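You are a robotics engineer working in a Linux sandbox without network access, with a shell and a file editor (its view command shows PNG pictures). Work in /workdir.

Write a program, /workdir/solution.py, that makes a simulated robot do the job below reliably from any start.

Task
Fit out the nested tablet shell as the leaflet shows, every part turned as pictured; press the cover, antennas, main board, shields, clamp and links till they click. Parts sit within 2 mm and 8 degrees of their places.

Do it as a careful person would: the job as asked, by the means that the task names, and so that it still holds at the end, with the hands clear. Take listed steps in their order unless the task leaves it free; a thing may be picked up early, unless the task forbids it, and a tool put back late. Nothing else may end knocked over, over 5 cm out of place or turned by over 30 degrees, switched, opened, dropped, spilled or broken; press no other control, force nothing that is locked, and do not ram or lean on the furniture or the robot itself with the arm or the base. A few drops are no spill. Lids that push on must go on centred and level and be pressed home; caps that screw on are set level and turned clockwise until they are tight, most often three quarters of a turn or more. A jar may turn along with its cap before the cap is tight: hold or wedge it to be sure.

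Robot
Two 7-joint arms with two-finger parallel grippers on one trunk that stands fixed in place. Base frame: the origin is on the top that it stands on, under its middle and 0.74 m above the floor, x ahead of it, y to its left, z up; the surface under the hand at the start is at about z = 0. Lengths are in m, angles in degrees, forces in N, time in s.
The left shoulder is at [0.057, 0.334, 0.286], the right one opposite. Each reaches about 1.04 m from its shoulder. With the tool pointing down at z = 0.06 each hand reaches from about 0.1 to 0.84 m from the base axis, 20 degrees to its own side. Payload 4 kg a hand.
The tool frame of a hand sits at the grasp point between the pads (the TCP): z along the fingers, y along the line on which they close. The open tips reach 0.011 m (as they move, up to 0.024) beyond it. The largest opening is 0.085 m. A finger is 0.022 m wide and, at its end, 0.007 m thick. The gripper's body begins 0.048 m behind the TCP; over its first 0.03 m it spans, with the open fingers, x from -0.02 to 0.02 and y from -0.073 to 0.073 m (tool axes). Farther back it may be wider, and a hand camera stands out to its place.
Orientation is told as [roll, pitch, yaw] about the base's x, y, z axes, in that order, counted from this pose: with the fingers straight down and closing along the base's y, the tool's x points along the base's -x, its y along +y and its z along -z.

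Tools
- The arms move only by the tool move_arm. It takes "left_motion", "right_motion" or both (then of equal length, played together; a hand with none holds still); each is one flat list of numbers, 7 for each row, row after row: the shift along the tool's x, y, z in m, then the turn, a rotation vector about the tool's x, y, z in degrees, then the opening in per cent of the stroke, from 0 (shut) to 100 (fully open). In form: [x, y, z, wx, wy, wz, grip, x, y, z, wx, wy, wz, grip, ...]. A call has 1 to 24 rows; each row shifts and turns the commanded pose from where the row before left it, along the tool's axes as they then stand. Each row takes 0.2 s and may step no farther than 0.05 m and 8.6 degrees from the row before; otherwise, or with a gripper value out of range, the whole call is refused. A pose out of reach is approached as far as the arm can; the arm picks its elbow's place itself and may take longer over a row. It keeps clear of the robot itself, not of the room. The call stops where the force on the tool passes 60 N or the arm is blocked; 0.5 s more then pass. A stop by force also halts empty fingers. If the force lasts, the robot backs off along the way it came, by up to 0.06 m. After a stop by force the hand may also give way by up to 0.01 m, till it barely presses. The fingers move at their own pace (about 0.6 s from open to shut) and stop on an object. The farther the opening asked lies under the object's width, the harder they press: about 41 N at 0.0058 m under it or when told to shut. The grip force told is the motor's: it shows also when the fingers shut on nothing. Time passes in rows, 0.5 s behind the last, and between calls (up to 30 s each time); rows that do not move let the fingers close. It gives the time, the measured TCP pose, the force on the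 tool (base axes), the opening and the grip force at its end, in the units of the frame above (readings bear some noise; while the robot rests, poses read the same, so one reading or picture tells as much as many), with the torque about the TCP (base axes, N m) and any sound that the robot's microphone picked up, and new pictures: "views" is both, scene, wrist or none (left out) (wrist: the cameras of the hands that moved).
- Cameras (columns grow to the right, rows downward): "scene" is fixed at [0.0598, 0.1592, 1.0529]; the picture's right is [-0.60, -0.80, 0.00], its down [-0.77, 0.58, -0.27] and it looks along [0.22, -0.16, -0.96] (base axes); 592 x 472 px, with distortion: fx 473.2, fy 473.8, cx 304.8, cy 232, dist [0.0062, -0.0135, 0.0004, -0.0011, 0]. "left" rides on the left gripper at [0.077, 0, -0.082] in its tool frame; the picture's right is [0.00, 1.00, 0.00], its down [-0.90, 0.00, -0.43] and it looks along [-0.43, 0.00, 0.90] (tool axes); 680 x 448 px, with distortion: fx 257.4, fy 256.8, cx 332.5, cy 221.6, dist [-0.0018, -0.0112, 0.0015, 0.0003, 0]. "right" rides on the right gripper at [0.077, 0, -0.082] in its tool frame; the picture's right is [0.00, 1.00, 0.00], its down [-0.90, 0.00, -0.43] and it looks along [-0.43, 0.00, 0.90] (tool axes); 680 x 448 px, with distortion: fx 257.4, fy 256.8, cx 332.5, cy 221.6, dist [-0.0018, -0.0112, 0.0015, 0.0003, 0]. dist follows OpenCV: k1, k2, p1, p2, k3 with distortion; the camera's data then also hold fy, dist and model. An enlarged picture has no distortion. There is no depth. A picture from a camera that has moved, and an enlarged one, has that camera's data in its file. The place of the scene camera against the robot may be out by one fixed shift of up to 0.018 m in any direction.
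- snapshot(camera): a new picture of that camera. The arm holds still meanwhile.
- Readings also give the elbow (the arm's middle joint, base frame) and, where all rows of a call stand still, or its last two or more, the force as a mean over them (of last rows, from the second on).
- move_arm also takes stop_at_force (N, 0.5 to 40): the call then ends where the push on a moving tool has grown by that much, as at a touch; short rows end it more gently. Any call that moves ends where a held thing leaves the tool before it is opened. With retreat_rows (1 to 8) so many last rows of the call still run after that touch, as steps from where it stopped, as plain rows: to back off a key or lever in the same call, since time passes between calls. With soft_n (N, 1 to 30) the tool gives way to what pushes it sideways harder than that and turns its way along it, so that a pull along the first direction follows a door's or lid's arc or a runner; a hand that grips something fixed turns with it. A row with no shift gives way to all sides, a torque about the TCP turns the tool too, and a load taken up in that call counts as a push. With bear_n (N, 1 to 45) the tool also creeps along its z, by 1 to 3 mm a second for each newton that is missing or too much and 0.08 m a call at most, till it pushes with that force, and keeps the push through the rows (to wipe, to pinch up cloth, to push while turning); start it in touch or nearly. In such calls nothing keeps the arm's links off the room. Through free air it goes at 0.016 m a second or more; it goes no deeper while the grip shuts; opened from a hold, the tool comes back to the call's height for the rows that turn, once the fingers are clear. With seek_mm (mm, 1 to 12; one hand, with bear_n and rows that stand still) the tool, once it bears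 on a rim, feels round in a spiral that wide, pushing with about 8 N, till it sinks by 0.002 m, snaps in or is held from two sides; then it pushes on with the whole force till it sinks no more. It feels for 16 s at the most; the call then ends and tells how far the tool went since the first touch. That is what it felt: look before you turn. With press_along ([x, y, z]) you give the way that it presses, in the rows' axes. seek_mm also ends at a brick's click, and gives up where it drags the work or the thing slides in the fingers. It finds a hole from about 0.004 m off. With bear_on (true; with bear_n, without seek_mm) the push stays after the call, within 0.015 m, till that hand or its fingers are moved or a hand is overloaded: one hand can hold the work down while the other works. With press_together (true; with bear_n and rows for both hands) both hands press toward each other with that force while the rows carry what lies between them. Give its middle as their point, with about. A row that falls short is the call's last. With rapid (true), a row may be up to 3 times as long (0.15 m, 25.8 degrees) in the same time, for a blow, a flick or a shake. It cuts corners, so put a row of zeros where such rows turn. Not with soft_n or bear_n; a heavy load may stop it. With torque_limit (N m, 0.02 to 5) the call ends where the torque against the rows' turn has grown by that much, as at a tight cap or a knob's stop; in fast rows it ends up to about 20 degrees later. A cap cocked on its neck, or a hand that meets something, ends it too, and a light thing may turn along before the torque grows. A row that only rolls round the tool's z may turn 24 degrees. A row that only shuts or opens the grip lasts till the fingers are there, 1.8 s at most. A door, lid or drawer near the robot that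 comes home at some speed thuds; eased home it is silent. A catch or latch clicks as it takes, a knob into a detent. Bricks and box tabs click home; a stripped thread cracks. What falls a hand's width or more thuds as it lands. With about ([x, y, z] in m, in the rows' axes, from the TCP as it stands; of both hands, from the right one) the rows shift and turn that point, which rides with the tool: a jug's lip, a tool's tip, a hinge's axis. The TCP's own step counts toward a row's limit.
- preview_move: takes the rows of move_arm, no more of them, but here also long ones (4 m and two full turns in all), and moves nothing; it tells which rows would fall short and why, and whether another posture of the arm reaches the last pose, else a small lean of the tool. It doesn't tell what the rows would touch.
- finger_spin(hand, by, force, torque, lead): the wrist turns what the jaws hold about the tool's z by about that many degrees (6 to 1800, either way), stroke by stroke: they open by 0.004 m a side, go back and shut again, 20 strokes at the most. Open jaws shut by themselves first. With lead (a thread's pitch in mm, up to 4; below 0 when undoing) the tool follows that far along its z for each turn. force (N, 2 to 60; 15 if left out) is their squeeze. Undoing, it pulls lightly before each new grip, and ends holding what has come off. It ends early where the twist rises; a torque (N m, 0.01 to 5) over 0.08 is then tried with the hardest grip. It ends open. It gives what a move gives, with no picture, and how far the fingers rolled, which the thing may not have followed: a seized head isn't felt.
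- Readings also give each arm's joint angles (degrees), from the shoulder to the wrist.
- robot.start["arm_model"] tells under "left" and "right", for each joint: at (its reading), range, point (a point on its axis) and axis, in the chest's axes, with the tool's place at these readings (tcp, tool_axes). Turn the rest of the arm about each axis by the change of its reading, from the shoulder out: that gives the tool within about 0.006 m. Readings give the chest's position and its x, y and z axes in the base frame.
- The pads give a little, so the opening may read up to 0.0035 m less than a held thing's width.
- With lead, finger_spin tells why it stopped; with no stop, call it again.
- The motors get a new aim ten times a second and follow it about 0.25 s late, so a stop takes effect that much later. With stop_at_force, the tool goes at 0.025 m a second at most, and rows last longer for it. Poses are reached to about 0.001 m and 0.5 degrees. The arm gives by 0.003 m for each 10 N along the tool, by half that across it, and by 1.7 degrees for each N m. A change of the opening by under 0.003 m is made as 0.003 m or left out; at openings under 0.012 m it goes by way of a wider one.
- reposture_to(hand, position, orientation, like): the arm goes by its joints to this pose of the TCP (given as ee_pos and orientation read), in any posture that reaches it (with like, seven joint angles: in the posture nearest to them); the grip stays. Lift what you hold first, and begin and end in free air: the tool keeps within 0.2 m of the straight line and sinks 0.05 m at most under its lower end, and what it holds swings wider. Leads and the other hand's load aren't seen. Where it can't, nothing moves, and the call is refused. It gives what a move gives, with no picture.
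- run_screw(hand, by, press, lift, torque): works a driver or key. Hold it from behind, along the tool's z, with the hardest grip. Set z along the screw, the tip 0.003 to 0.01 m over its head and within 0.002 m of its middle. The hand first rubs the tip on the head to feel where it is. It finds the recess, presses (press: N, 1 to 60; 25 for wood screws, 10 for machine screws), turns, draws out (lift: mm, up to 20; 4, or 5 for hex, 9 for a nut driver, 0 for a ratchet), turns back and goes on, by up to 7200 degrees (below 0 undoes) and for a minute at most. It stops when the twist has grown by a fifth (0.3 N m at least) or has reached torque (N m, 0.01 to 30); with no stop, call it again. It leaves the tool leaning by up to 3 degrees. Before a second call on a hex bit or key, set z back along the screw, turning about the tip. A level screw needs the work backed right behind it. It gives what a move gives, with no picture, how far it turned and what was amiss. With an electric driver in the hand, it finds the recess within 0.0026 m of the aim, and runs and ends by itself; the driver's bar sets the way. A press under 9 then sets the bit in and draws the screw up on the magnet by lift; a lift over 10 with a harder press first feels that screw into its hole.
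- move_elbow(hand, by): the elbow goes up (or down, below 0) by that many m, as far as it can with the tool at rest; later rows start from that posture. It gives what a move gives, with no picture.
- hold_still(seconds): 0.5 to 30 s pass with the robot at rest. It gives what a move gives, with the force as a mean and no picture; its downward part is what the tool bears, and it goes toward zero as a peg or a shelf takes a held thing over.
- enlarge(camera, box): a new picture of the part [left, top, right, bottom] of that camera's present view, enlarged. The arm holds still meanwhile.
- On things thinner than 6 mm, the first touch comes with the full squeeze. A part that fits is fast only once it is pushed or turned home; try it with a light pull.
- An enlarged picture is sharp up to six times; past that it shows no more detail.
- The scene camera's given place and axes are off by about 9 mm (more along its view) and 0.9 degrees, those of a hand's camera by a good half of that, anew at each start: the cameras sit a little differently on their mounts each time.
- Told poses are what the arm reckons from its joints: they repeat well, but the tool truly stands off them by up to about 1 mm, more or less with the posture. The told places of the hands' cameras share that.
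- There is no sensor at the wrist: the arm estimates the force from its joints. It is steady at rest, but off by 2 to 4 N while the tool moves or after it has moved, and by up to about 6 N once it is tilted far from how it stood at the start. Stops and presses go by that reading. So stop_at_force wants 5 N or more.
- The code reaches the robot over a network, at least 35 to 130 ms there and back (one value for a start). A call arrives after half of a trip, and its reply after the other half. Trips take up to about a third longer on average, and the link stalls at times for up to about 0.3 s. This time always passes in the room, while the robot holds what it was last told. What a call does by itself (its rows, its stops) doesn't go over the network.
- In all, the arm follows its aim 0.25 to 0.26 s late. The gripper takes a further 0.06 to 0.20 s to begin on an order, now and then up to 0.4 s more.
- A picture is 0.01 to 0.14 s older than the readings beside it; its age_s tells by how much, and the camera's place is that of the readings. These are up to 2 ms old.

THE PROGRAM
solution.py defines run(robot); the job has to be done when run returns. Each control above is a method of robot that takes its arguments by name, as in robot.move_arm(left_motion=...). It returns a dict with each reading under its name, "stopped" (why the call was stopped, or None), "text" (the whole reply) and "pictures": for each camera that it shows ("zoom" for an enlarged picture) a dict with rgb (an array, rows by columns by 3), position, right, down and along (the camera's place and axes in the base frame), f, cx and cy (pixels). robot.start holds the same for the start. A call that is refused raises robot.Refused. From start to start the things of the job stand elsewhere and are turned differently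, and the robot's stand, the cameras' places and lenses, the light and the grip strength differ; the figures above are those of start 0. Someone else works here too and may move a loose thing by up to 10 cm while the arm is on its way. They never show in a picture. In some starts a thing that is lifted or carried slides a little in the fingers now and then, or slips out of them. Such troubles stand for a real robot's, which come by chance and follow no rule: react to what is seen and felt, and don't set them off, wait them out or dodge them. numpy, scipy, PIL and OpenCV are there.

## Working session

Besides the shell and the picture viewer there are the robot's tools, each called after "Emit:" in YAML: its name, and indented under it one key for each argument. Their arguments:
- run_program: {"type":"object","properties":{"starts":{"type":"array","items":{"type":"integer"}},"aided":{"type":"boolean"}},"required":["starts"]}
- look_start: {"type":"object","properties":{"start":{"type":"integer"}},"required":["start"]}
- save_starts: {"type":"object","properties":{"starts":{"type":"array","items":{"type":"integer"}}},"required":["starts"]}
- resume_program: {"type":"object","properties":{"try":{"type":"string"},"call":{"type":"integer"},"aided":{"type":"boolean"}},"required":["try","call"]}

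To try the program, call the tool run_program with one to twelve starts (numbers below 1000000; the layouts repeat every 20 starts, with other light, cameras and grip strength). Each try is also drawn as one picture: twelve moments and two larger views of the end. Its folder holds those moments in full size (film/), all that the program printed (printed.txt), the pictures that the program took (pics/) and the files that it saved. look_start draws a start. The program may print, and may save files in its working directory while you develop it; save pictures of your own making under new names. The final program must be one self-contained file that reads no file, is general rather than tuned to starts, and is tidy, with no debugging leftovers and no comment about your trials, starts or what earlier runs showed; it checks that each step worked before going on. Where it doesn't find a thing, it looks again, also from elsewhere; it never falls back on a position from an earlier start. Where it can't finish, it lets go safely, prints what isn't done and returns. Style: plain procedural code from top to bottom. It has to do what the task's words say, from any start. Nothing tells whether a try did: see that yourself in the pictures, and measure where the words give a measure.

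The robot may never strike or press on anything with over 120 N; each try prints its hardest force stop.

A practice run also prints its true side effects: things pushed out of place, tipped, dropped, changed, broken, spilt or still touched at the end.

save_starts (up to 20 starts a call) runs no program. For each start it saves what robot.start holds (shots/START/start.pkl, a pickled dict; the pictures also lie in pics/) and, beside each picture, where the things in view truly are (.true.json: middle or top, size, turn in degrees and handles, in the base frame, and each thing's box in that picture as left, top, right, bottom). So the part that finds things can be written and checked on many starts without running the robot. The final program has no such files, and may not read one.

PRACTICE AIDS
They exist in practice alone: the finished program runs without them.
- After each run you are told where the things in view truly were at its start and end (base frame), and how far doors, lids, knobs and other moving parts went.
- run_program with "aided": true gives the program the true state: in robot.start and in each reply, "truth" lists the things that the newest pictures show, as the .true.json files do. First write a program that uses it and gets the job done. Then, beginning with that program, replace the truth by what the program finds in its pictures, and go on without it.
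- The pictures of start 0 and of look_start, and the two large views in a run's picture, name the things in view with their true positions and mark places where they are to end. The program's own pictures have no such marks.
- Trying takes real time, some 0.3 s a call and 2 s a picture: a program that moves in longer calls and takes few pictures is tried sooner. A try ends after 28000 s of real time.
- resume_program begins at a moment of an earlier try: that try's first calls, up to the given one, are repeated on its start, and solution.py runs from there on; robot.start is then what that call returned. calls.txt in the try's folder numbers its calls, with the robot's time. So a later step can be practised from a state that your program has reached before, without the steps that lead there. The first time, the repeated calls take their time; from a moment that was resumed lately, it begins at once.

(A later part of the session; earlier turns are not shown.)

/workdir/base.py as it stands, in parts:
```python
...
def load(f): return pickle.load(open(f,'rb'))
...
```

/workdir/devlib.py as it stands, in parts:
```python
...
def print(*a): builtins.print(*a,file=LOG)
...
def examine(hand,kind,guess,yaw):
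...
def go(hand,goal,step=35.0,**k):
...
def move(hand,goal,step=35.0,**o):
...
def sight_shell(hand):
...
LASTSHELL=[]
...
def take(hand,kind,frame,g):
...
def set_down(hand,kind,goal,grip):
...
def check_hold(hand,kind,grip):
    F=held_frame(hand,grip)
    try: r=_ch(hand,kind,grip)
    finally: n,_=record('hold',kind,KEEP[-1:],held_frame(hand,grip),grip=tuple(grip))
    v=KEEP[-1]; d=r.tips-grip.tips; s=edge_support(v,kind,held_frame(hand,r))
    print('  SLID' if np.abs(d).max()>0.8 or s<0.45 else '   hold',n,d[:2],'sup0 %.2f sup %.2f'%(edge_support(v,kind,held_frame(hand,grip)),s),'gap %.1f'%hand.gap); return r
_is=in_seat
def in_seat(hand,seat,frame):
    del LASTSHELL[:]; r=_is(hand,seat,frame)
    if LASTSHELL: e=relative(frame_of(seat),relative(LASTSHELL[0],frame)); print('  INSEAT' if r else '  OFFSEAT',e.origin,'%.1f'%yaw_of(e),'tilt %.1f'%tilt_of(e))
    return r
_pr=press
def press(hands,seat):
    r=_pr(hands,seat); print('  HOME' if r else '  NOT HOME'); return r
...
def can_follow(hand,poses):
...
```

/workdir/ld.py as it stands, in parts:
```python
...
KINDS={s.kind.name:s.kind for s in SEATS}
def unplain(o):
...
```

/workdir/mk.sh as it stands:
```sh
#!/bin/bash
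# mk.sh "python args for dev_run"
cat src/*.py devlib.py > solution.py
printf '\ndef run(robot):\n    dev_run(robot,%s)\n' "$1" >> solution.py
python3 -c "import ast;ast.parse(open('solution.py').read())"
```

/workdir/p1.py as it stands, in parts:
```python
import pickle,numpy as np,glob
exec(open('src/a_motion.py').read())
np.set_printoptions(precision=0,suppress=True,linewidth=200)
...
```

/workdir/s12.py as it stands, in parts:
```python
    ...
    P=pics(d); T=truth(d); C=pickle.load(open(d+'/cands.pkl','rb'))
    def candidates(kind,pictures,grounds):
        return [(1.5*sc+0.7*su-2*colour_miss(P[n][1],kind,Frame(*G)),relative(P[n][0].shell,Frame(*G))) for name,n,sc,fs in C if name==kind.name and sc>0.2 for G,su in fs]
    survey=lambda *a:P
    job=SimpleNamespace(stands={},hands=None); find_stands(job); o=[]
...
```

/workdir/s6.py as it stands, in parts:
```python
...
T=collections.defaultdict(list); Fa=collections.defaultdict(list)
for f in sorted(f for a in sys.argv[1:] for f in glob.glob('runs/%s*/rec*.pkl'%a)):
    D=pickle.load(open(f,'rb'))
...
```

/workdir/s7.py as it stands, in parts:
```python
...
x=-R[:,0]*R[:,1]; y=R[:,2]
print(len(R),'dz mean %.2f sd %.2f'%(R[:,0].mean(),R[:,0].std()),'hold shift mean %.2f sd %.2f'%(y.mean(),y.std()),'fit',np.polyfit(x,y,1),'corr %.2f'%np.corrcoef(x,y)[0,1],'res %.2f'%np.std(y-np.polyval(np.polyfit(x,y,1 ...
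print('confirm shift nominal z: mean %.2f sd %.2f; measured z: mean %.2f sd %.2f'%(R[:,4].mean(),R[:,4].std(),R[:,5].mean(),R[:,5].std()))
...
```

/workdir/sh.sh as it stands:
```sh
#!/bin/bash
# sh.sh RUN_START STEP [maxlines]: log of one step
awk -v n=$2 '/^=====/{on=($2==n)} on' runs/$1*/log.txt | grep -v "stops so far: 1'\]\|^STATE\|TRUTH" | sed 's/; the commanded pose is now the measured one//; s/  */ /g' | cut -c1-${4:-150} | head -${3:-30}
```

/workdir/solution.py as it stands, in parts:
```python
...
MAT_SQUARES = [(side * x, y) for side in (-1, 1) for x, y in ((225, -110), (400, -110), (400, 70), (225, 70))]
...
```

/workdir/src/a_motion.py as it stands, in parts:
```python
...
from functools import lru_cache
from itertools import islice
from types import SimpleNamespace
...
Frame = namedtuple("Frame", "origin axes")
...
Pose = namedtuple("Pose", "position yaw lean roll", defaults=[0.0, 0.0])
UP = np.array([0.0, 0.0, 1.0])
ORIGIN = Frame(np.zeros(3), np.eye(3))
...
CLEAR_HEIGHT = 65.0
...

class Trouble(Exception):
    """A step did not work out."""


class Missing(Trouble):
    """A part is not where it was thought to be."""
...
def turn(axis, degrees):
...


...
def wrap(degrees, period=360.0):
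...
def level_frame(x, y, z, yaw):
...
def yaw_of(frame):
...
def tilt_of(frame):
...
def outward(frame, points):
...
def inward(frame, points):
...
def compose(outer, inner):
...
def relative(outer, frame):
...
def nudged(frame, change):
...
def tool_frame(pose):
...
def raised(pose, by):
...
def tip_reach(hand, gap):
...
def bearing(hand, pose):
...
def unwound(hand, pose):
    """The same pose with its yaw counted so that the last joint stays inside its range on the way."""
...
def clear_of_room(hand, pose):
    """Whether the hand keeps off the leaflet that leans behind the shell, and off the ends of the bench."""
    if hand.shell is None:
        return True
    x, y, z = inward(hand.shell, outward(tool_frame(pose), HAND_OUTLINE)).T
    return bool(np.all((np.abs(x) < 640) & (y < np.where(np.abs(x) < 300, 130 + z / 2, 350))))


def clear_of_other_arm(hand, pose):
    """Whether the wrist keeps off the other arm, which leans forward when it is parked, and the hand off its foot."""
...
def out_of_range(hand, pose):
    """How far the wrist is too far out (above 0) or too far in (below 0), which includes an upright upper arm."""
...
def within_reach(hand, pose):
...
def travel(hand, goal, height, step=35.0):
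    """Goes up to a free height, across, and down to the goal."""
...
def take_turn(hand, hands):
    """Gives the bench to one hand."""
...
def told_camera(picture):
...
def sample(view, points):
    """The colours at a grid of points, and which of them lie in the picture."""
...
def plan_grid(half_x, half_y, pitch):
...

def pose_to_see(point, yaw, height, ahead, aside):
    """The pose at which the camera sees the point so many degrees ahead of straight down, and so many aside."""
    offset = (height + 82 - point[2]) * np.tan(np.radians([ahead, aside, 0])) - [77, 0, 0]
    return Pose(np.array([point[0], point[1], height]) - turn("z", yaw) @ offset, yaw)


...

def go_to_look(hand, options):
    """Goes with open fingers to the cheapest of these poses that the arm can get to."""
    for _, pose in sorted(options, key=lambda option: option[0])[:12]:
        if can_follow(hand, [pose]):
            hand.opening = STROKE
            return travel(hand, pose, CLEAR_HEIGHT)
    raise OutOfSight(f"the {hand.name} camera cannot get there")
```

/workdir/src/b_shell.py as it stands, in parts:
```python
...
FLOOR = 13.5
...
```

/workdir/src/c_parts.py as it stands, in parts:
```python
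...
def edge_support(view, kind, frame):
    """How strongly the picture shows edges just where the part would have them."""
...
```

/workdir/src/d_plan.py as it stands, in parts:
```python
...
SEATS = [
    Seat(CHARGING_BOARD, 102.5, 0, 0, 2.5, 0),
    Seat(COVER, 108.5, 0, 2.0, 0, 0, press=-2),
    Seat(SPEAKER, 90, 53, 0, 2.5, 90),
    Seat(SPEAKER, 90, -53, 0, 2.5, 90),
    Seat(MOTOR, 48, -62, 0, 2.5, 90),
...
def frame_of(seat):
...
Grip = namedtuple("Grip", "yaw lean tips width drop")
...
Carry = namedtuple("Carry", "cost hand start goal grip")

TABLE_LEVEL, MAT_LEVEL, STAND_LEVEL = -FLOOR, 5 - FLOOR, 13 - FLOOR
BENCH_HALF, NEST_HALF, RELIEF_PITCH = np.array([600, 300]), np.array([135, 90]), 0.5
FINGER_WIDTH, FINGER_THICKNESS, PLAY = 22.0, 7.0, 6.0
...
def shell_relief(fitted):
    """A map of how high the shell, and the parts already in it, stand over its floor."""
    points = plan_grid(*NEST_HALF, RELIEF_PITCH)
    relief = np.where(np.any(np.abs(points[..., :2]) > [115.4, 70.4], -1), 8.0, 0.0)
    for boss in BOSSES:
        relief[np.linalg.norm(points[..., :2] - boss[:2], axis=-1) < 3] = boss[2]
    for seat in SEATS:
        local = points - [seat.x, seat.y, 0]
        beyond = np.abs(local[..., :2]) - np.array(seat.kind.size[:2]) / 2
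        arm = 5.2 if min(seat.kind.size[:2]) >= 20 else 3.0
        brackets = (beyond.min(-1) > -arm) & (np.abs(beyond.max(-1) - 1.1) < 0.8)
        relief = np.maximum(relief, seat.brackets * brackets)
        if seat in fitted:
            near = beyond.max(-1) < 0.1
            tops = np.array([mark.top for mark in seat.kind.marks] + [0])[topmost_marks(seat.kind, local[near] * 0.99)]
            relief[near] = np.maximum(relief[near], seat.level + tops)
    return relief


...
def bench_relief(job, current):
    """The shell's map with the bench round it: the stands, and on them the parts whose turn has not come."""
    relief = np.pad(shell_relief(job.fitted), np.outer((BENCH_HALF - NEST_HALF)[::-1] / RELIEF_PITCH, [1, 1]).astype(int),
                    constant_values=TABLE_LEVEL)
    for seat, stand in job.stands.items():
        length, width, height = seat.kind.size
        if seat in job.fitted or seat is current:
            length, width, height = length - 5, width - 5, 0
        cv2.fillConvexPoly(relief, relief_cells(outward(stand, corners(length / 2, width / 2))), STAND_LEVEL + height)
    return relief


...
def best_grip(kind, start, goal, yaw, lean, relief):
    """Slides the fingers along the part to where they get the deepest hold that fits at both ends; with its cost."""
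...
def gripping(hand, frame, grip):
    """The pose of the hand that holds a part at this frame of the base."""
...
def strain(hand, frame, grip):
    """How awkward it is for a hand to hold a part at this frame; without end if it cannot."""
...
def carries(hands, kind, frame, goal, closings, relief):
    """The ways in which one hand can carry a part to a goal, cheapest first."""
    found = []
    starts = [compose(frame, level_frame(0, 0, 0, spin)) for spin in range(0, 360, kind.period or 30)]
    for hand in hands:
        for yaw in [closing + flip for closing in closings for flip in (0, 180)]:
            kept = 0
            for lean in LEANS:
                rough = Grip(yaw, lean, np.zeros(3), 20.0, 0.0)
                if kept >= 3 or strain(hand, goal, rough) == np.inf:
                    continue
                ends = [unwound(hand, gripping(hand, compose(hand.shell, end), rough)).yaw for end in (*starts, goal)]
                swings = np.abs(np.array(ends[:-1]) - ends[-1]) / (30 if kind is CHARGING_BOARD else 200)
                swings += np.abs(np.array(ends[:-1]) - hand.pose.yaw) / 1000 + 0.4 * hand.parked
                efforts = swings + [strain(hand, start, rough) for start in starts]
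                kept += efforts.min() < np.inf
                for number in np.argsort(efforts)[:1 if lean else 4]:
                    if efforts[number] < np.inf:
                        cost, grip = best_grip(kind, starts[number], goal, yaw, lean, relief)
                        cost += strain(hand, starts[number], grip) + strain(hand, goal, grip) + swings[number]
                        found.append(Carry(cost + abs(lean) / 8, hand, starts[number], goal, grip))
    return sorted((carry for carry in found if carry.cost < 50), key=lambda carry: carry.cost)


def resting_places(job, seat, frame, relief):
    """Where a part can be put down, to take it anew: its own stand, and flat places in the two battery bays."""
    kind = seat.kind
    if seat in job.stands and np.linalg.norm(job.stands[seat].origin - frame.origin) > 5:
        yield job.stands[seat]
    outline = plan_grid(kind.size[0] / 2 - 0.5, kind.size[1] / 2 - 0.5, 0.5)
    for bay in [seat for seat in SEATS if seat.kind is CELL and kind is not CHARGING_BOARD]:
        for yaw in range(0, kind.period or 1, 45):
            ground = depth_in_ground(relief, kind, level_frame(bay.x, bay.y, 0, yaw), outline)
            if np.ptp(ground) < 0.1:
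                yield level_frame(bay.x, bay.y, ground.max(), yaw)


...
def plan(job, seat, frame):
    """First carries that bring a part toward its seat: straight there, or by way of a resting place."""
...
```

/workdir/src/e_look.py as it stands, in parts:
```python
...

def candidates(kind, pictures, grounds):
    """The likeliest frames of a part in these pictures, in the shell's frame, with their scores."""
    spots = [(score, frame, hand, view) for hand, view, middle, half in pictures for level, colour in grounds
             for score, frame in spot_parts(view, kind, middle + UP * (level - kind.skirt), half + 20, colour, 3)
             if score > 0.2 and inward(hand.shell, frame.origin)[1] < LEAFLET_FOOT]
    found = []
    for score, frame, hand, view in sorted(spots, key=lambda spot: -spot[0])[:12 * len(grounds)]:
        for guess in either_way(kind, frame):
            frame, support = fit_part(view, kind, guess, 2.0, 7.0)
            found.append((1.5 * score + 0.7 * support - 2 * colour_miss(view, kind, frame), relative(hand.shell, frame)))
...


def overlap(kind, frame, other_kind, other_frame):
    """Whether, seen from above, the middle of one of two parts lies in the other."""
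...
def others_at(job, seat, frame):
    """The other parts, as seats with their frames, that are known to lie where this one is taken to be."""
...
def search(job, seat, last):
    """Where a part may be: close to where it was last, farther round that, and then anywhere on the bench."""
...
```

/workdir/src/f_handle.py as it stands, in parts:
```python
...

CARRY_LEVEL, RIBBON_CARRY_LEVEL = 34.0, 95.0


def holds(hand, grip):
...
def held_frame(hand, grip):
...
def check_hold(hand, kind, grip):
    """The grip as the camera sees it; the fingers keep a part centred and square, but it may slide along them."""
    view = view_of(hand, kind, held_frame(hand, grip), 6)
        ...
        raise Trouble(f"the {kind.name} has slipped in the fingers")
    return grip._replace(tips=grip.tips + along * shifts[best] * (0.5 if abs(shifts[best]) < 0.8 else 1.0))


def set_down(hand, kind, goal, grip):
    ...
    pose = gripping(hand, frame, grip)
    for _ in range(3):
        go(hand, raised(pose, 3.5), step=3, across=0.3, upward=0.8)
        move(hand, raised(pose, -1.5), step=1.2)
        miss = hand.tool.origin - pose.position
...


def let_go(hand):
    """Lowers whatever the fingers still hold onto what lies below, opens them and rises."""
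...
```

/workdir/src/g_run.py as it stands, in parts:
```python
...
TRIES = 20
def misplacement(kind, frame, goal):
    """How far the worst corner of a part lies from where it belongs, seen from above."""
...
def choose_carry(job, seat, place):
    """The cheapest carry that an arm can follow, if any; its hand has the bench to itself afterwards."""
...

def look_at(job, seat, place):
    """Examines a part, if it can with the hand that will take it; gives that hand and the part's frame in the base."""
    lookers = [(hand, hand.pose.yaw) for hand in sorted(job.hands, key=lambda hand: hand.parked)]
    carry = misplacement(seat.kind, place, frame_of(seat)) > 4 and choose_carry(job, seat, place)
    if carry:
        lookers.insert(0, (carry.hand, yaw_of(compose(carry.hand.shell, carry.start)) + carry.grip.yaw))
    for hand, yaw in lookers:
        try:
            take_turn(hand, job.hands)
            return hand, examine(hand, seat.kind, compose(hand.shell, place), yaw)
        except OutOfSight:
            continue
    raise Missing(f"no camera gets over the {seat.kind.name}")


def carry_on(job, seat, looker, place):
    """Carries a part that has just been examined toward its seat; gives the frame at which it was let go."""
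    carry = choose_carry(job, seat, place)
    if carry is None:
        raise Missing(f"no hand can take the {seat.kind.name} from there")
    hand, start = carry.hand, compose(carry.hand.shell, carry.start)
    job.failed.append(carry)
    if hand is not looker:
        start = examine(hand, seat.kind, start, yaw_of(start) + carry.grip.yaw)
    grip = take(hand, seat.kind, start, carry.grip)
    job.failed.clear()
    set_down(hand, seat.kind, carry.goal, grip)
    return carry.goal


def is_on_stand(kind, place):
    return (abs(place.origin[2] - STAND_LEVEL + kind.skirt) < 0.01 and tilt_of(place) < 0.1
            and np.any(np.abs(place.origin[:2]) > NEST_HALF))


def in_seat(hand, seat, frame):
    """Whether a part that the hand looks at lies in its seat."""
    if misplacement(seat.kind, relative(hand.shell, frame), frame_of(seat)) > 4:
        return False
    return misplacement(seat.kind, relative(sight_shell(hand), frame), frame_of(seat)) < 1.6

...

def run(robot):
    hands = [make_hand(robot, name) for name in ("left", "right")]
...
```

```bash
cd /workdir && python3 - <<'E'
p='src/a_motion.py'; s=open(p).read()
a=s.index('def pose_to_see'); b=s.index('def go_to_look')
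s=s[:a]+'''def pose_to_see(point, yaw, lean, height, ahead, aside):
    """The pose at which the camera sees the point so many degrees ahead of straight down, and so many aside."""
    sight = turn("z", yaw) @ [np.tan(np.radians(ahead)), np.tan(np.radians(aside)), -1]
    camera = point - sight * (height - CAMERA_SEAT[2] - point[2])
    return Pose(camera - outward(tool_frame(Pose(ORIGIN.origin, yaw, lean)), CAMERA_SEAT), yaw, lean)


def viewpoints(hand, point, yaw, height, ahead=7, turns=(0, 45, -45, 90, -90, 135, -135, 180)):
    """The poses from which the camera sees a point, each with how far it is from the one asked for."""
    options = []
    for turned, higher, (further, aside, lean) in product(turns, (0, 40, 80, 120, 160), OTHER_SIGHTS):
        pose = pose_to_see(point, yaw + turned, lean, height + higher, ahead + further, aside)
        if within_reach(hand, pose):
            across = max(-hand.side * bearing(hand, pose) - 65, 0)
            options.append((abs(turned) / 90 + higher / 40 + (abs(aside) + abs(further) - lean / 2 + across) / 11, pose))
    return options


'''+s[b:]
s=s.replace('from itertools import islice','from itertools import islice, product')
s=s.replace('''

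class Trouble''','''CAMERA_SEAT = np.array([77.0, 0.0, -82.0])
# Ways to look at a point: so many degrees further ahead, so many aside, and with the hand leaning so.
OTHER_SIGHTS = [(0, 0, 0), (-12, 0, 0), (13, 0, 0), (26, 0, 0), (0, 12, 0), (0, -12, 0), (0, 24, 0), (0, -24, 0),
                (16, 0, -15), (26, 0, -25), (18, 24, -15), (18, -24, -15)]


class Trouble''',1)
open(p,'w').write(s)
E
sed -i 's/^    def candidates/    import ld\n    def candidates/; s/    survey=lambda \*a:P/    ld.survey=lambda *a:P; ld.candidates=candidates/' s12.py; python3 s12.py runs/032*
cat > p4.py <<'E'
from ld import *
L=pickle.load(open('v/layouts.pkl','rb'))
names='chg cover spk1 spk2 motor jack keys frontcam rearcam ant1 ant2 main lsh ssh clamp cell1 cell2 link1 link2'.split()
for i in map(int,sys.argv[1:]):
    l=L[i]; o,A=l['shell']
    if i in (0,11,14,19): o=np.array([320,30,13.5])
    S=Frame(o,A)
    hands=[SimpleNamespace(name=n,side=s,shoulder=np.array([59,s*334.5,286]),shell=S,tip_error=0,parked=False,pose=Pose(None,180)) for n,s in (('L',1),('R',-1))]
    out=[]
    for x,y in MAT_SQUARES:
        c=min([c for h in hands for c,_ in viewpoints(h,outward(S,[x,y,0]),yaw_of(S),190,12)],default=99)
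        if c>3.5: out.append('sq(%d,%d):%.0f'%(x,y,c))
    stands={seat:relative(S,level_frame(*l[k][0],13-seat.kind.skirt,l[k][1]+(180 if k=='chg' else 0))) for k,seat in zip(names,SEATS)}
    for n,(k,seat) in enumerate(zip(names,SEATS)):
        job=SimpleNamespace(hands=hands,fitted=SEATS[:n],stands=stands,failed=[])
        o=plan(job,seat,stands[seat])
        if not o: out.append(k+':NONE'); continue
        c=o[0]; rest=not np.allclose(c.goal.origin,frame_of(seat).origin) or abs(yaw_of(c.goal))>1
        p=outward(S,stands[seat].origin); vp=viewpoints(c.hand,p,yaw_of(S)+yaw_of(c.start)+c.grip.yaw,75)
        pair='NOVIEW'
        if vp:
            c0,p0=min(vp,key=lambda t:t[0]); f=lambda q:(lambda s:s/s[2])(p-outward(tool_frame(q),CAMERA_SEAT))
            c1=[cc for cc,q in vp if np.linalg.norm(f(q)-f(p0))>0.38]
            pair='NOPAIR' if not c1 else 'v%.0f'%c0 if c0>3 else ''
        if rest or abs(c.grip.lean)>15 or pair or c.cost>6 or (n in(12,13,17,18) and c.grip.lean): out.append('%s:%s%d%s(%.0f)%s'%(k,c.hand.name,c.grip.lean,'*' if rest else '',c.cost,pair))
    print(i,' '.join(out),flush=True)
E
export OMP_NUM_THREADS=1 OPENBLAS_NUM_THREADS=1; time (seq 0 19 | xargs -P2 -n10 python3 p4.py | sort -n)
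```

```text
runs/032_start61 2 1 1 1 0 1 2 1 1 1 0 0 2 3 2 2 1 3 4
runs/032_start62 2 3 3 3 3 2 3 2 2 1 3 2 2 2 2 2 1 1 1
runs/032_start63 0 1 1 5 4:NONE 2 1 1 1 1 1 0 1 0 1 1 1 1 1
runs/032_start64 1 1 1 1 1 2 2 0 1 1 1 1 0 0 0 2 1 2 1
runs/032_start65 5 1 1 1 1 1 2 5 4 3 3 1 1 1 4 1 3 3 3
runs/032_start66 1 1 1 1 0 0 0 1 1 2 0 0 1 0 0 1 0 1 1
runs/032_start70 2 3 2 0 3 3 3 5 3 3 3 1 2 3 4 2 1 3 2
runs/032_start77 3 4 3 4 2 4 3 0 0 1 1 1 2 1 2 3 4 1 0
0 
1 frontcam:L-20(5)v3 rearcam:L-25(5)v4
2 jack:L-10*(7) lsh:L-10*(10)
3 sq(225,-110):4 chg:R-25(6) cover:R25(5) spk1:R-15*(7) jack:R-10*(6) link2:L-10(2)
4 sq(-225,-110):4 rearcam:L-25*(9)v4 ant1:L-15*(7) main:NONE ssh:L-10(4) link2:L10(2)
5 keys:R-25*(8)v4
6 motor:L-15(4)v3 jack:L-10*(8) lsh:L10(3)
7 
8 sq(225,-110):4 chg:R-30(8) cover:R-25(5) spk1:R-15*(8) spk2:R-20(4) motor:R-20(5) cell2:R0*(5)
9 clamp:L-20(3)
10 rearcam:L-10*(6) ant1:L-10*(6) ssh:L-10(3) link2:L-10(1)
11 link1:L-10(2) link2:L-20(3)
12 sq(400,-110):4 jack:L-10*(7)v3
13 lsh:L10(3)
14 frontcam:R-10(4)v3 link2:R-10(3)
15 clamp:L-20(3)
16 frontcam:L-25(5)v3 link1:L-10(2)
17 lsh:L10(3)
18 
19 jack:L-10*(7)v3 frontcam:L-30(5)NOPAIR clamp:R20(4)v4 link1:L-20(3) link2:L10(2)
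real	3m28.196s
user	6m15.025s
sys	0m0.392s
```

```bash
cd /workdir && grep -A2 "===== 11" runs/031_start44/log.txt; cat > p5.py <<'E'
from ld import *
L=pickle.load(open('v/layouts.pkl','rb'))
names='chg cover spk1 spk2 motor jack keys frontcam rearcam ant1 ant2 main lsh ssh clamp cell1 cell2 link1 link2'.split()
l=L[4]; S=Frame(*l['shell']); print(S.origin,l['main'])
hands=[SimpleNamespace(name=n,side=s,shoulder=np.array([59,s*334.5,286]),shell=S,tip_error=0,parked=False,pose=Pose(None,180)) for n,s in (('L',1),('R',-1))]
stands={seat:relative(S,level_frame(*l[k][0],13-seat.kind.skirt,l[k][1]+(180 if k=='chg' else 0))) for k,seat in zip(names,SEATS)}
seat=SEATS[11]; job=SimpleNamespace(hands=hands,fitted=SEATS[:11],stands=stands,failed=[]); relief=bench_relief(job,seat)
for yaw in (90,270):
  for lean in (0,-10,10,-20):
    c,g=best_grip(seat.kind,stands[seat],frame_of(seat),yaw,lean,relief)
    print(yaw,lean,'%.1f'%c,g.tips,[[ '%.0f/%.0f/%d'%(out_of_range(h,p),wrap(p.yaw-bearing(h,p)),clear_of_other_arm(h,p)) for p in [gripping(h,compose(S,e),g) for e in (stands[seat],frame_of(seat))]] for h in hands])
print([ (p.origin,yaw_of(p)) for p in resting_places(job,seat,stands[seat],relief)])
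E
python3 p5.py; cat runs/032_start64/log.txt | grep calib | tail -1;  python3 -c "
import pickle
L=pickle.load(open('v/layouts.pkl','rb')); print({k:v['shell'][0][:2].round().tolist() for k,v in L.items()})"
```

```text
===== 11 main board
   exam#44 l sup 0.84/1 [-225.8   47.6] z 13.0 yaw -12 tilt 1.0 moved 1.0 | true [ 0.2  0.  -0. ] tilt 0
  carry left grip 270 0 [-0.  -0.  -1.2] drop 2.5 d 262
[264.7 137.1  13.5] (array([318., 356.]), -102.0)
90 0 1.7 [ 0.   0.  -1.2] [['0/-17/1', '-5/31/1'], ['25/-81/1', '0/-69/1']]
90 -10 1.1 [ 0.   3.  -0.4] [['-38/-21/1', '-50/39/1'], ['18/-86/1', '0/-74/1']]
90 10 1.1 [-0.  -3.  -0.4] [['0/-14/1', '0/26/1'], ['34/-77/1', '0/-64/1']]
90 -20 1.7 [0.   5.5  0.57] [['-89/-28/1', '-90/52/1'], ['15/-90/0', '0/-80/1']]
270 0 1.7 [-0.  -0.  -1.2] [['0/163/1', '-5/-149/1'], ['25/99/1', '0/111/1']]
270 -10 1.1 [-0.  -3.  -0.4] [['0/166/1', '0/-154/1'], ['34/103/1', '0/116/1']]
270 10 1.1 [ 0.   3.  -0.4] [['-38/159/1', '-50/-141/1'], ['18/94/1', '0/106/1']]
270 -20 1.7 [-0.   -5.5   0.57] [['0/168/1', '0/-158/1'], ['47/107/1', '0/120/1']]
[]
   calib right 5 9 yaw 180 z 170 miss 0.011 [270.16 130.11] -90.07
{0: [488.0, 43.0], 1: [320.0, 30.0], 2: [319.0, 37.0], 3: [276.0, -222.0], 4: [265.0, 137.0], 5: [327.0, 31.0], 6: [314.0, 26.0], 7: [315.0, 27.0], 8: [273.0, -222.0], 9: [319.0, 30.0], 10: [318.0, 235.0], 11: [427.0, -52.0], 12: [330.0, -27.0], 13: [322.0, 38.0], 14: [475.0, 35.0], 15: [313.0, 24.0], 16: [318.0, 30.0], 17: [325.0, 123.0], 18: [321.0, 36.0], 19: [483.0, 23.0]}
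```

```bash
cd /workdir && cat >> p5.py <<'E'
print(len(carries(hands,seat.kind,stands[seat],frame_of(seat),[90],relief)))
g=best_grip(seat.kind,stands[seat],frame_of(seat),270,-10,relief)[1]
for gg in (g,Grip(270,-10,np.zeros(3),20.,0.)):
  for e in (stands[seat],frame_of(seat)):
    p=gripping(hands[0],compose(S,e),gg); print(strain(hands[0],e,gg),p,out_of_range(hands[0],p),clear_of_room(hands[0],p))
E
python3 p5.py | tail -5
```

```text
0
0.0 Pose(position=array([318.58, 355.88,  32.97]), yaw=np.float64(168.0), lean=np.float64(-10.000000000000014), roll=np.float64(0.0)) 0.0 True
0.0 Pose(position=array([265.29, 210.1 ,  34.97]), yaw=np.float64(180.0), lean=np.float64(-10.000000000000002), roll=np.float64(0.0)) 0.0 True
inf Pose(position=array([322.05, 355.14,  36.46]), yaw=np.float64(168.0), lean=np.float64(-10.000000000000014), roll=np.float64(0.0)) 0.0 False
0.0 Pose(position=array([268.84, 210.1 ,  38.46]), yaw=np.float64(180.0), lean=np.float64(-10.000000000000002), roll=np.float64(0.0)) 0.0 True
```

```bash
cd /workdir && python3 - <<'E'
from ld import *
L=pickle.load(open('v/layouts.pkl','rb'))
tiles=[]
for i in range(20):
    st=pickle.load(open('shots/%d/start.pkl'%i,'rb')); o=L[i]['shell'][0]
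    if i in (0,11,14,19): o=np.array([320,30,13.5])
    S=level_frame(o[0],o[1],0,-90); g=outward(S,plan_grid(350,200,2.5)+[0,150,0])
    best=None
    for cam in ('scene',):
        p=st['pictures'][cam]; v=SimpleNamespace(image=p['rgb'],camera=told_camera(p),focal=np.array([p['f'],p.get('fy',p['f'])]),dist=p.get('dist'),centre=np.array([p['cx'],p['cy']])-.5)
        c,ins=sample(v,g); im=np.ascontiguousarray(np.clip(c[::-1]*1.2,0,255).astype(np.uint8))
    for y in (130,190): cv2.line(im,(0,int((350-y)/2.5)),(280,int((350-y)/2.5)),(255,0,255),1)
    cv2.putText(im,str(i),(2,14),0,0.5,(255,255,0),1); tiles.append(im)
cv2.imwrite('v/lf.jpg',np.vstack([np.hstack(tiles[r*5:r*5+5]) for r in range(4)])[...,::-1])
E
```

```text
(no output)
```

View /workdir/v/lf.jpg

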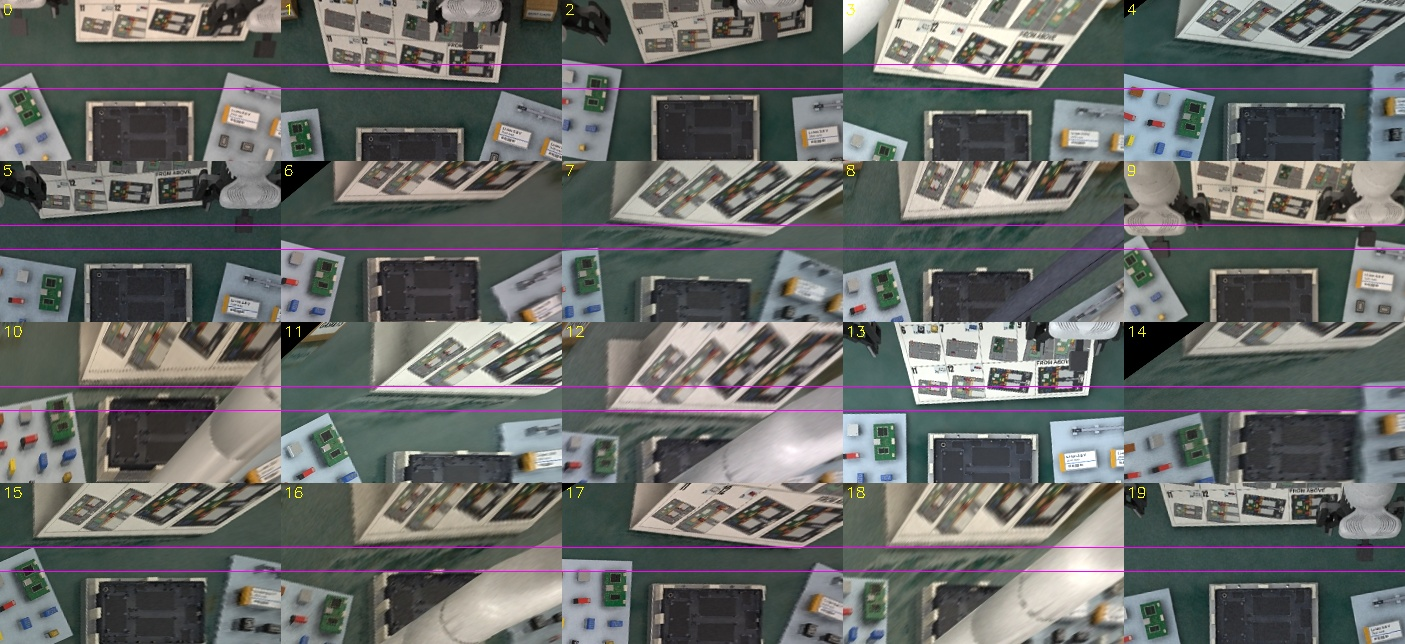

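```bash
cd /workdir && sed -i 's/np.where(np.abs(x) < 300, 130 + z \/ 2, 350)/np.where(np.abs(x) < 290, 135 + z \/ 2, 350)/' src/a_motion.py && cat > p6.py <<'E'
from ld import *
L=pickle.load(open('v/layouts.pkl','rb'))
names='chg cover spk1 spk2 motor jack keys frontcam rearcam ant1 ant2 main lsh ssh clamp cell1 cell2 link1 link2'.split()
true={1:(270,80),3:(270,-220),8:(270,-220),4:(270,130),10:(320,230),17:(320,130)}
for n in map(int,sys.argv[1:]):
  k=names[n]; seat=SEATS[n]
  for o in ((320,30),(270,-220),(270,130),(320,230),(270,80),(320,130)):
    S=level_frame(*o,13.5,-90); out=[]
    hands=[SimpleNamespace(name=m,side=s,shoulder=np.array([61,s*333.5,286]),shell=S,tip_error=0,parked=False,pose=Pose(None,180)) for m,s in (('L',1),('R',-1))]
    for i,l in L.items():
        S0=level_frame(*true.get(i,(320,30)),13.5,-90)
        stands={s:relative(S0,level_frame(*l[m][0],13-s.kind.skirt,l[m][1]+(180 if m=='chg' else 0))) for m,s in zip(names,SEATS)}
        job=SimpleNamespace(hands=hands,fitted=SEATS[:n],stands=stands,failed=[])
        c=carries(hands,seat.kind,stands[seat],frame_of(seat),[seat.closing],bench_relief(job,seat))
        out.append(('%d'%len(c) if c else '--')+('*' if true.get(i,(320,30))==o else ''))
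    print(k,o,*out,flush=True)
E
export OMP_NUM_THREADS=1 OPENBLAS_NUM_THREADS=1; echo 0 11 | xargs -P2 -n1 python3 p6.py | sort -s -k1,1
```

```text
chg (320, 30) 9* 6 6* 8 5 6* 5* 5* 5 7* 5 8* 6* 6* 8* 9* 6* 5 8* 6*
chg (270, -220) 4 3 4 4* 2 4 3 4 1* 4 1 4 4 4 3 4 4 4 4 4
chg (270, 130) 8 6 5 8 5* 5 6 6 6 6 6 7 5 7 6 6 5 4 8 5
chg (320, 230) 8 8 8 8 8 8 6 8 6 8 6* 8 7 8 8 8 7 8 8 8
chg (270, 80) 6 6* 5 6 5 4 5 6 7 6 6 7 5 6 6 6 5 6 6 5
chg (320, 130) 6 6 6 6 5 8 5 6 6 6 6 6 5 6 6 6 8 6* 6 5
main (320, 30) 12* 8 8* 9 9 9* 9* 8* 12 12* 11 12* 9* 9* 12* 12* 9* 9 9* 9*
main (270, -220) 10 10 9 12* 11 12 12 9 12* 9 12 10 12 10 12 10 12 10 12 12
main (270, 130) 3 1 -- 2 2* 5 3 -- 7 3 7 5 7 1 5 7 3 1 3 3
main (320, 230) 3 1 -- 3 2 3 3 -- 3 3 3* 3 3 1 3 3 3 1 3 3
main (270, 80) 9 5* -- 9 8 9 9 2 9 7 9 10 9 7 9 9 9 7 7 3
main (320, 130) 4 1 -- 3 2 5 3 -- 9 4 9 7 9 1 7 7 3 2* 3 3
```

```bash
cd /workdir && python3 - <<'E'
p='src/d_plan.py'; s=open(p).read()
s=s.replace('''    """Where a part can be put down, to take it anew: its own stand, and flat places in the two battery bays."""''','''    """Where a part can be put down, to take it anew: its own stand, and where a battery bay bears all its quarters."""''')
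s=s.replace('''            if np.ptp(ground) < 0.1:
''','''            borne = outline[(ground > ground.max() - 0.1) & np.all(np.abs(outline[..., :2]) > 2, -1)]
            if len(np.unique(borne[:, :2] > 0, axis=0)) == 4:
''')
s=s.replace('''        if seat in job.fitted or seat is current:''','''        if seat in job.fitted or seat is current:''')
s=s.replace('''found.append(Carry(cost + abs(lean) / 8, hand''','''found.append(Carry(cost + abs(lean) / 8 + 2 * bool(lean and kind.skirt), hand''')
open(p,'w').write(s)

p='src/f_handle.py'; s=open(p).read()
s=s.replace('''    for _ in range(3):
        go(hand, raised(pose, 3.5), step=3, across=0.3, upward=0.8)
''','''    for height in (3.5, 5.5, 5.5):
        go(hand, raised(pose, height), step=3, across=0.3, upward=0.8)
''')
a=s.index('def press(')
s=s[:a]+'''def bear_down(hand, touch, depths):
    """Pushes straight down, ever harder, till something clicks; gives how far over this pose the fingers stop."""
    at_rest, slack = hand.force, np.zeros(3)
    for depth in depths:
        reply = move(hand, touch._replace(position=touch.position - UP * depth + slack), step=1.5)
        if hand.clicked or reply["stopped"] or np.linalg.norm(hand.force) > HARDEST_PRESS:
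            break
        slack += (hand.force - at_rest) * [0.2, 0.2, 0]
    proud = hand.tool.origin[2] - touch.position[2]
    move(hand, raised(touch, 1), step=4)
    move(hand, raised(touch, 22), step=5)
    return proud


def press(hands, seat):
    """Presses on a part with shut fingers, till it clicks if it is to; tells whether it went home."""
    kind = seat.kind
    lengthwise = 0 if kind.size[0] >= kind.size[1] else 90
    spot = [seat.x + (seat.press or 0), np.clip(seat.y, -61, 61), seat.level + kind.size[2]]
    options = [(hand, Pose(outward(hand.shell, spot) + UP * tip_reach(hand, 0), yaw_of(hand.shell) + lengthwise + flip))
               for hand in hands for flip in (0, 180)]
    options.sort(key=lambda option: (option[0].parked, abs(unwound(*option).yaw - option[0].pose.yaw)))
    for hand, touch in options:
        if not within_reach(hand, touch):
            continue
        take_turn(hand, hands)
        if not can_follow(hand, [raised(touch, 20), touch]):
            continue
        hand.opening = 0.0
        travel(hand, raised(touch, 12), CLEAR_HEIGHT)
        go(hand, raised(touch, 4), step=4, across=0.7, upward=0.5)
        if seat.press is None:
            return bear_down(hand, touch, [2.5]) < 1.0
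        return bear_down(hand, touch, [4, 7, 10, 13, *range(16, 36, 2)]) < 0.4 or any(each.clicked for each in hands)
    raise Trouble(f"no hand gets over the {kind.name}")
'''
s=s.replace('''CARRY_LEVEL, RIBBON_CARRY_LEVEL = 34.0, 95.0
''','''CARRY_LEVEL, RIBBON_CARRY_LEVEL = 34.0, 95.0
HARDEST_PRESS = 53.0
''')
open(p,'w').write(s)

p='src/g_run.py'; s=open(p).read()
a=s.index('def look_at('); b=s.index('def run(')
s=s[:a]+'''def look_at(job, seat, place):
    """Examines a part, if it can with the hand that will take it; gives that hand and the part's frame in the shell."""
    kind = seat.kind
    lookers = [(hand, hand.pose.yaw) for hand in sorted(job.hands, key=lambda hand: hand.parked)]
    carry = misplacement(kind, place, frame_of(seat)) > 4 and choose_carry(job, seat, place)
    if carry:
        lookers.insert(0, (carry.hand, yaw_of(compose(carry.hand.shell, carry.start)) + carry.grip.yaw))
    for hand, yaw in lookers:
        try:
            take_turn(hand, job.hands)
            support, frame = examine(hand, kind, compose(hand.shell, place), yaw)
        except OutOfSight:
            continue
        place = relative(hand.shell, frame)
        if support < 0.85 and misplacement(kind, place, frame_of(seat)) > 4 and is_part_of_another(job, seat, place):
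            raise Missing(f"what looks like the {kind.name} is something else")
        note_stand(job, seat, place)
        return hand, place
    raise Missing(f"no camera gets over the {kind.name}")


def is_part_of_another(job, seat, place):
    """Whether a part at this place would be sunk into another one, or into the nest's rim."""
    tops = [frame.origin[2] + other.kind.size[2] for other, frame in others_at(job, seat, place)]
    if np.all(np.abs(place.origin[:2]) < NEST_HALF) and np.any(np.abs(place.origin[:2]) > INNER_HALF):
        tops.append(RIM_LEVEL)
    return outward(place, UP * seat.kind.size[2])[2] < max(tops, default=-np.inf) + 1.5


def note_stand(job, seat, place):
    """If the part lies on a stand, notes that; whatever else was taken to lie there lies elsewhere."""
    if (abs(place.origin[2] - STAND_LEVEL + seat.kind.skirt) > 0.01 or tilt_of(place) > 0.1
            or np.all(np.abs(place.origin[:2]) < NEST_HALF)):
        return
    former = job.stands.pop(seat, None)
    for other, stand in list(job.stands.items()):
        if other not in job.fitted and overlap(seat.kind, place, other.kind, stand):
            del job.stands[other]
            if other.kind is seat.kind and former:
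                job.stands[other] = former
    job.stands[seat] = place


def carry_on(job, seat, looker, carry):
    """Carries a part that has just been examined; gives the frame at which it was let go."""
    hand, start = carry.hand, compose(carry.hand.shell, carry.start)
    job.failed.append(carry)
    if hand is not looker:
        _, start = examine(hand, seat.kind, start, yaw_of(start) + carry.grip.yaw)
    grip = take(hand, seat.kind, start, carry.grip)
    job.failed.clear()
    set_down(hand, seat.kind, carry.goal, grip)
    return carry.goal


def in_seat(hand, seat, place):
    """Whether a part that the hand has just looked at lies in its seat."""
    if misplacement(seat.kind, place, frame_of(seat)) > 4:
        return False
    return misplacement(seat.kind, relative(sight_shell(hand), compose(hand.shell, place)), frame_of(seat)) < 1.6


def fit_one(job, seat):
    """Finds a part, carries it into its seat and presses it home, trying anew after each mishap."""
    kind, place, presses = seat.kind, job.stands.get(seat), 0
    places = search(job, seat, place and place.origin)
    job.failed.clear()
    for hand in job.hands:
        hand.clicked = False
    for _ in range(TRIES):
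        try:
            place = place or next(places, None)
            if place is None:
                break
            hand, place = look_at(job, seat, place)
            seated = in_seat(hand, seat, place)
            carry = None if seated and presses < 2 else choose_carry(job, seat, place)
            if carry:
                place, presses = carry_on(job, seat, hand, carry), 0
            elif seated:
                if press(job.hands, seat):
                    return
                presses += 1
            else:
                raise Missing(f"no hand can take the {kind.name} from there")
            places = search(job, seat, place.origin)
        except Missing as trouble:
            print(f"{trouble}; looking elsewhere")
            place = None
        except Trouble as trouble:
            print(f"{trouble}; trying again")
            hand = min(job.hands, key=lambda each: each.parked)
            place, places = None, search(job, seat, inward(hand.shell, hand.tool.origin))
            let_go(hand)
    raise Trouble(f"the {kind.name} could not be fitted")


'''+s[b:]
open(p,'w').write(s)
p='src/d_plan.py'; s=open(p).read()
s=s.replace("BENCH_HALF, NEST_HALF, RELIEF_PITCH = np.array([600, 300]), np.array([135, 90]), 0.5","BENCH_HALF, NEST_HALF, INNER_HALF = np.array([(600, 300), (135, 90), (115.4, 70.4)])\nRELIEF_PITCH = 0.5")
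s=s.replace("TABLE_LEVEL, MAT_LEVEL, STAND_LEVEL = -FLOOR, 5 - FLOOR, 13 - FLOOR","TABLE_LEVEL, MAT_LEVEL, STAND_LEVEL, RIM_LEVEL = -FLOOR, 5 - FLOOR, 13 - FLOOR, 8.0")
s=s.replace("> [115.4, 70.4], -1), 8.0, 0.0)","> INNER_HALF, -1), RIM_LEVEL, 0.0)")
open(p,'w').write(s)

p='devlib.py'; s=open(p).read()
s=s.replace("def in_seat(hand,seat,frame):\n    del LASTSHELL[:]; r=_is(hand,seat,frame)","def in_seat(hand,seat,place):\n    del LASTSHELL[:]; r=_is(hand,seat,place); frame=compose(hand.shell,place)")
open(p,'w').write(s)
E
export OMP_NUM_THREADS=1; sed -i 's/c=carries(hands,seat.kind,stands\[seat\],frame_of(seat),\[seat.closing\],bench_relief(job,seat))/c=plan(job,seat,stands[seat]) if i in (1,2,7,13) else [1]/' p6.py; python3 p6.py 11; grep -h "hold \|SLID" runs/031*/log.txt | awk '{print $0}' | grep -c hold
```

```text
main (320, 30) 1* 8 8* 1 1 1* 1* 8* 1 1* 1 1* 1* 9* 1* 1* 1* 1 1* 1*
main (270, -220) 1 10 9 1* 1 1 1 9 1* 1 1 1 1 10 1 1 1 1 1 1
main (270, 130) 1 5 3 1 1* 1 1 1 1 1 1 1 1 8 1 1 1 1 1 1
main (320, 230) 1 14 21 1 1 1 1 15 1 1 1* 1 1 13 1 1 1 1 1 1
main (270, 80) 1 5* -- 1 1 1 1 13 1 1 1 1 1 7 1 1 1 1 1 1
main (320, 130) 1 9 16 1 1 1 1 8 1 1 1 1 1 9 1 1 1 1* 1 1
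181
```

```bash
cd /workdir && cat > s13.py <<'E'
from ld import *
import collections
R=collections.defaultdict(list)
for f in sorted(glob.glob('runs/%s*/rec*.pkl'%sys.argv[1])):
    d=pickle.load(open(f,'rb'))
    if d['tag']!='hold': continue
    kind=KINDS[d['kind']]; v=unplain(d['views'][0]); F=Frame(*d['F']); g=Grip(*d['grip']); al=turn('z',g.yaw)[:,0]
    sh=np.arange(-5,5.1,0.25); su=[edge_support(v,kind,nudged(F,[*(-al*s),0,0,0])) for s in sh]; b=sh[np.argmax(su)]
    R[g.lean].append((b,f[9:16],kind.name[:6],max(su)))
for k in sorted(R): 
    b=np.array([x[0] for x in R[k]]); print(k,len(b),'mean %.2f sd %.2f'%(b.mean(),b.std()),[(x[0].item(),x[1][-2:],x[2]) for x in R[k] if abs(x[0])>0.9],'minsup %.2f'%min(x[3] for x in R[k]))
E
python3 s13.py 031
```

```text
-30 1 mean 0.00 sd 0.00 [] minsup 0.68
-25 2 mean 0.12 sd 0.12 [] minsup 0.60
-20 2 mean 0.88 sd 1.62 [(2.5, '48', 'speake')] minsup 0.69
-15 6 mean 0.25 sd 0.69 [(1.75, '43', 'motor')] minsup 0.68
-10 6 mean -0.17 sd 0.84 [(-1.0, '46', 'front '), (-1.5, '48', 'batter'), (1.0, '50', 'front ')] minsup 0.73
-5 5 mean 0.45 sd 1.21 [(2.75, '50', 'small ')] minsup 0.63
0 137 mean 0.12 sd 0.41 [(-1.0, '21', 'chargi'), (1.0, '40', 'large '), (1.0, '43', 'batter'), (1.0, '47', 'speake'), (1.0, '47', 'antenn'), (-1.5, '50', 'batter'), (1.0, '50', 'batter')] minsup 0.60
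5 10 mean 0.28 sd 0.28 [] minsup 0.65
10 10 mean -0.15 sd 0.41 [] minsup 0.68
15 3 mean 0.08 sd 0.12 [] minsup 0.58
25 2 mean 0.12 sd 0.38 [] minsup 0.65
```

```bash
cd /workdir && ./sh.sh 031_start43 4 16 120; ./sh.sh 031_start48 3 14 120;  ./sh.sh 031_start45 16 12 200
```

```text
===== 4 motor
 ## 312 preview_move t=0 ['(row 1: the arm would meet the other arm; short by 0.045 m and 18.0 de']
 CANNOT left J [71.9, 61.2, -11.3, 51.2, 10.7, 68.3, -81.4] -> ([ 166. -462. 70.] yaw 120 lean 20 d 709 az -86) .. ([ 20
 exam#16 r sup 0.96/1 [ 244.1 -102.6] z 13.4 yaw 90 tilt 0.6 moved 2.9 | true [ 0.8 -0.3 0.1] tilt 0
 carry right grip 270 -15 [-0. -0.5 1.73] drop 4.3 d 260
 conf#17 sup 0.80 [ 0.42 -0.12]
 nudged 1 [-0.13 0.07 0.36] F [0.5 0.4 0.4]
 push [ 0.37 -0.03 -0.64] F [ 0.2 -0.1 1.2]
 open 7.0 gap 12.0 sq 22.3 F [-0.4 -0.5 4.1] t=425.5
 SLID 18 [-0. -1.75] sup0 0.48 sup 0.74 gap 12.0
 shell 4 [-0.26 -0.72 0.28] -0.04
 nudged 2 [0.21 0.04 0.22] F [-0.1 -0.8 1.4]
 push [ 0.51 -0.06 2.22] F [ 0.2 0.8 10.5]
 open 18.0 gap 17.6 sq 0.6 F [0.3 0.9 4.6] t=438.3
 exam#19 r sup 0.89/1 [ 48.7 -62.5] z 14.9 yaw -0 tilt 3.1 moved 0.9 | true [ 0.2 0.1 -1.4] tilt 0
 shell 8 [-0.25 -1.08 0.52] -0.04
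===== 3 speaker
 exam#12 r sup 0.99/1 [ 298.9 -166.3] z 12.0 yaw -146 tilt 0.4 moved 0.8 | true [ 0.5 -0.3 1. ] tilt 0
 elbow reposture_to right [-1.7, 14.3, 28.3, 58.9, -7.0, 108.3, 27.6] -> [-20.3, 14.0, 0.6, 58.2, -0.1, 107.8, 20.8] t=3
 carry right grip 270 -20 [-0. -5. 3.51] drop 0.8 d 255
 conf#13 sup 0.92 [0.2 0.91]
 nudged 1 [ 0.12 -0.03 -0.59] F [ 0. -0.5 1.9]
 push [ 0.42 -0.73 0.11] F [-0.3 -0.5 2.7]
 open 15.0 gap 20.1 sq 29.7 F [-0.5 -0.8 2.4] t=378.6
 SLID 14 [-0. -2.5] sup0 0.57 sup 0.69 gap 20.1
 shell 3 [0.68 0.62 0.03] -0.01
 nudged 3 [0.18 0.28 0.57] F [ 0.4 -1.3 5.5]
 push [0.48 0.18 3.77] F [ 0.2 2. 14.4]
 open 26.0 gap 26.0 sq 0.0 F [-0.7 -0.4 1.7] t=395.3
 exam#15 r sup 0.87/1 [ 90.6 -55.4] z 14.0 yaw -0 tilt 5.2 moved 2.5 | true [ 0.2 -0.5 1.1] tilt 6
===== 16 battery cell
 exam#75 l sup 0.81/1 [254. -19.9] z 13.2 yaw -12 tilt 0.8 moved 2.7 | true [-0.2 -0.4 -0.2] tilt 0
 carry left grip 180 0 [0. 0. 0.3] drop 0.0 d 609
 conf#76 sup 0.82 [-0.28 0.15]
 nudged 1 [ 0.27 -0.17 -0.31] F [ 0.3 0.3 -0.8]
 push [-0.13 -0.27 -0.41] F [ 0.9 0.9 -1.2]
 open 39.0 gap 44.0 sq 19.6 F [ 0.9 1.1 -0.9] t=1521.7
 ## 1146 move_arm t=1523 ['stopped in row 4 (left hand): the held thing left the tool']
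the left hand did not get through (stopped in row 4 (left hand): the held thing left the tool); trying again
 over#14 left at 255 -20 z 232
 exam#77 l sup 0.90/1 [254.6 -20.4] z 13.1 yaw -12 tilt 0.7 moved 0.8 | true [ 0.2 0.2 -0.1] tilt 0
 carry left grip 0 0 [0. 0. 0.3] drop 0.0 d 609
```

```bash
cd /workdir && python3 - <<'E'
p='src/f_handle.py'; s=open(p).read()
s=s.replace('''    """The grip as the camera sees it; the fingers keep a part centred and square, but it may slide along them."""''','''    """The grip as the camera sees it. The fingers keep a part centred and square, but it may slide along them;
    one that seems to have come toward the camera may as well have sunk, which does no harm."""''')
s=s.replace('''    return grip._replace(tips=grip.tips + along * shifts[best] * (0.5 if abs(shifts[best]) < 0.8 else 1.0))''','''    return grip._replace(tips=grip.tips + along * (shifts[best] if shifts[best] < -1.6 else min(shifts[best] / 2, 0.5)))''')
open(p,'w').write(s)
p='devlib.py'; s=open(p).read()
s=s.replace("""    v=KEEP[-1]; d=r.tips-grip.tips; s=edge_support(v,kind,held_frame(hand,r))
    print('  SLID' if np.abs(d).max()>0.8 or s<0.45 else '   hold',n,d[:2],""","""    v=KEEP[-1]; al=turn('z',grip.yaw)[:,0]; s,d=max((edge_support(v,kind,held_frame(hand,grip._replace(tips=grip.tips+al*x))),x) for x in np.arange(-5,5.1,0.25))
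    print('  SLID' if abs(d)>1.3 or s<0.45 else '   hold',n,d,""")
open(p,'w').write(s)
E
./mk.sh "None,19,tries=12,go_on=True"; rm -rf bak_src_033; cp -r src bak_src_033
```

```text
(no output)
```

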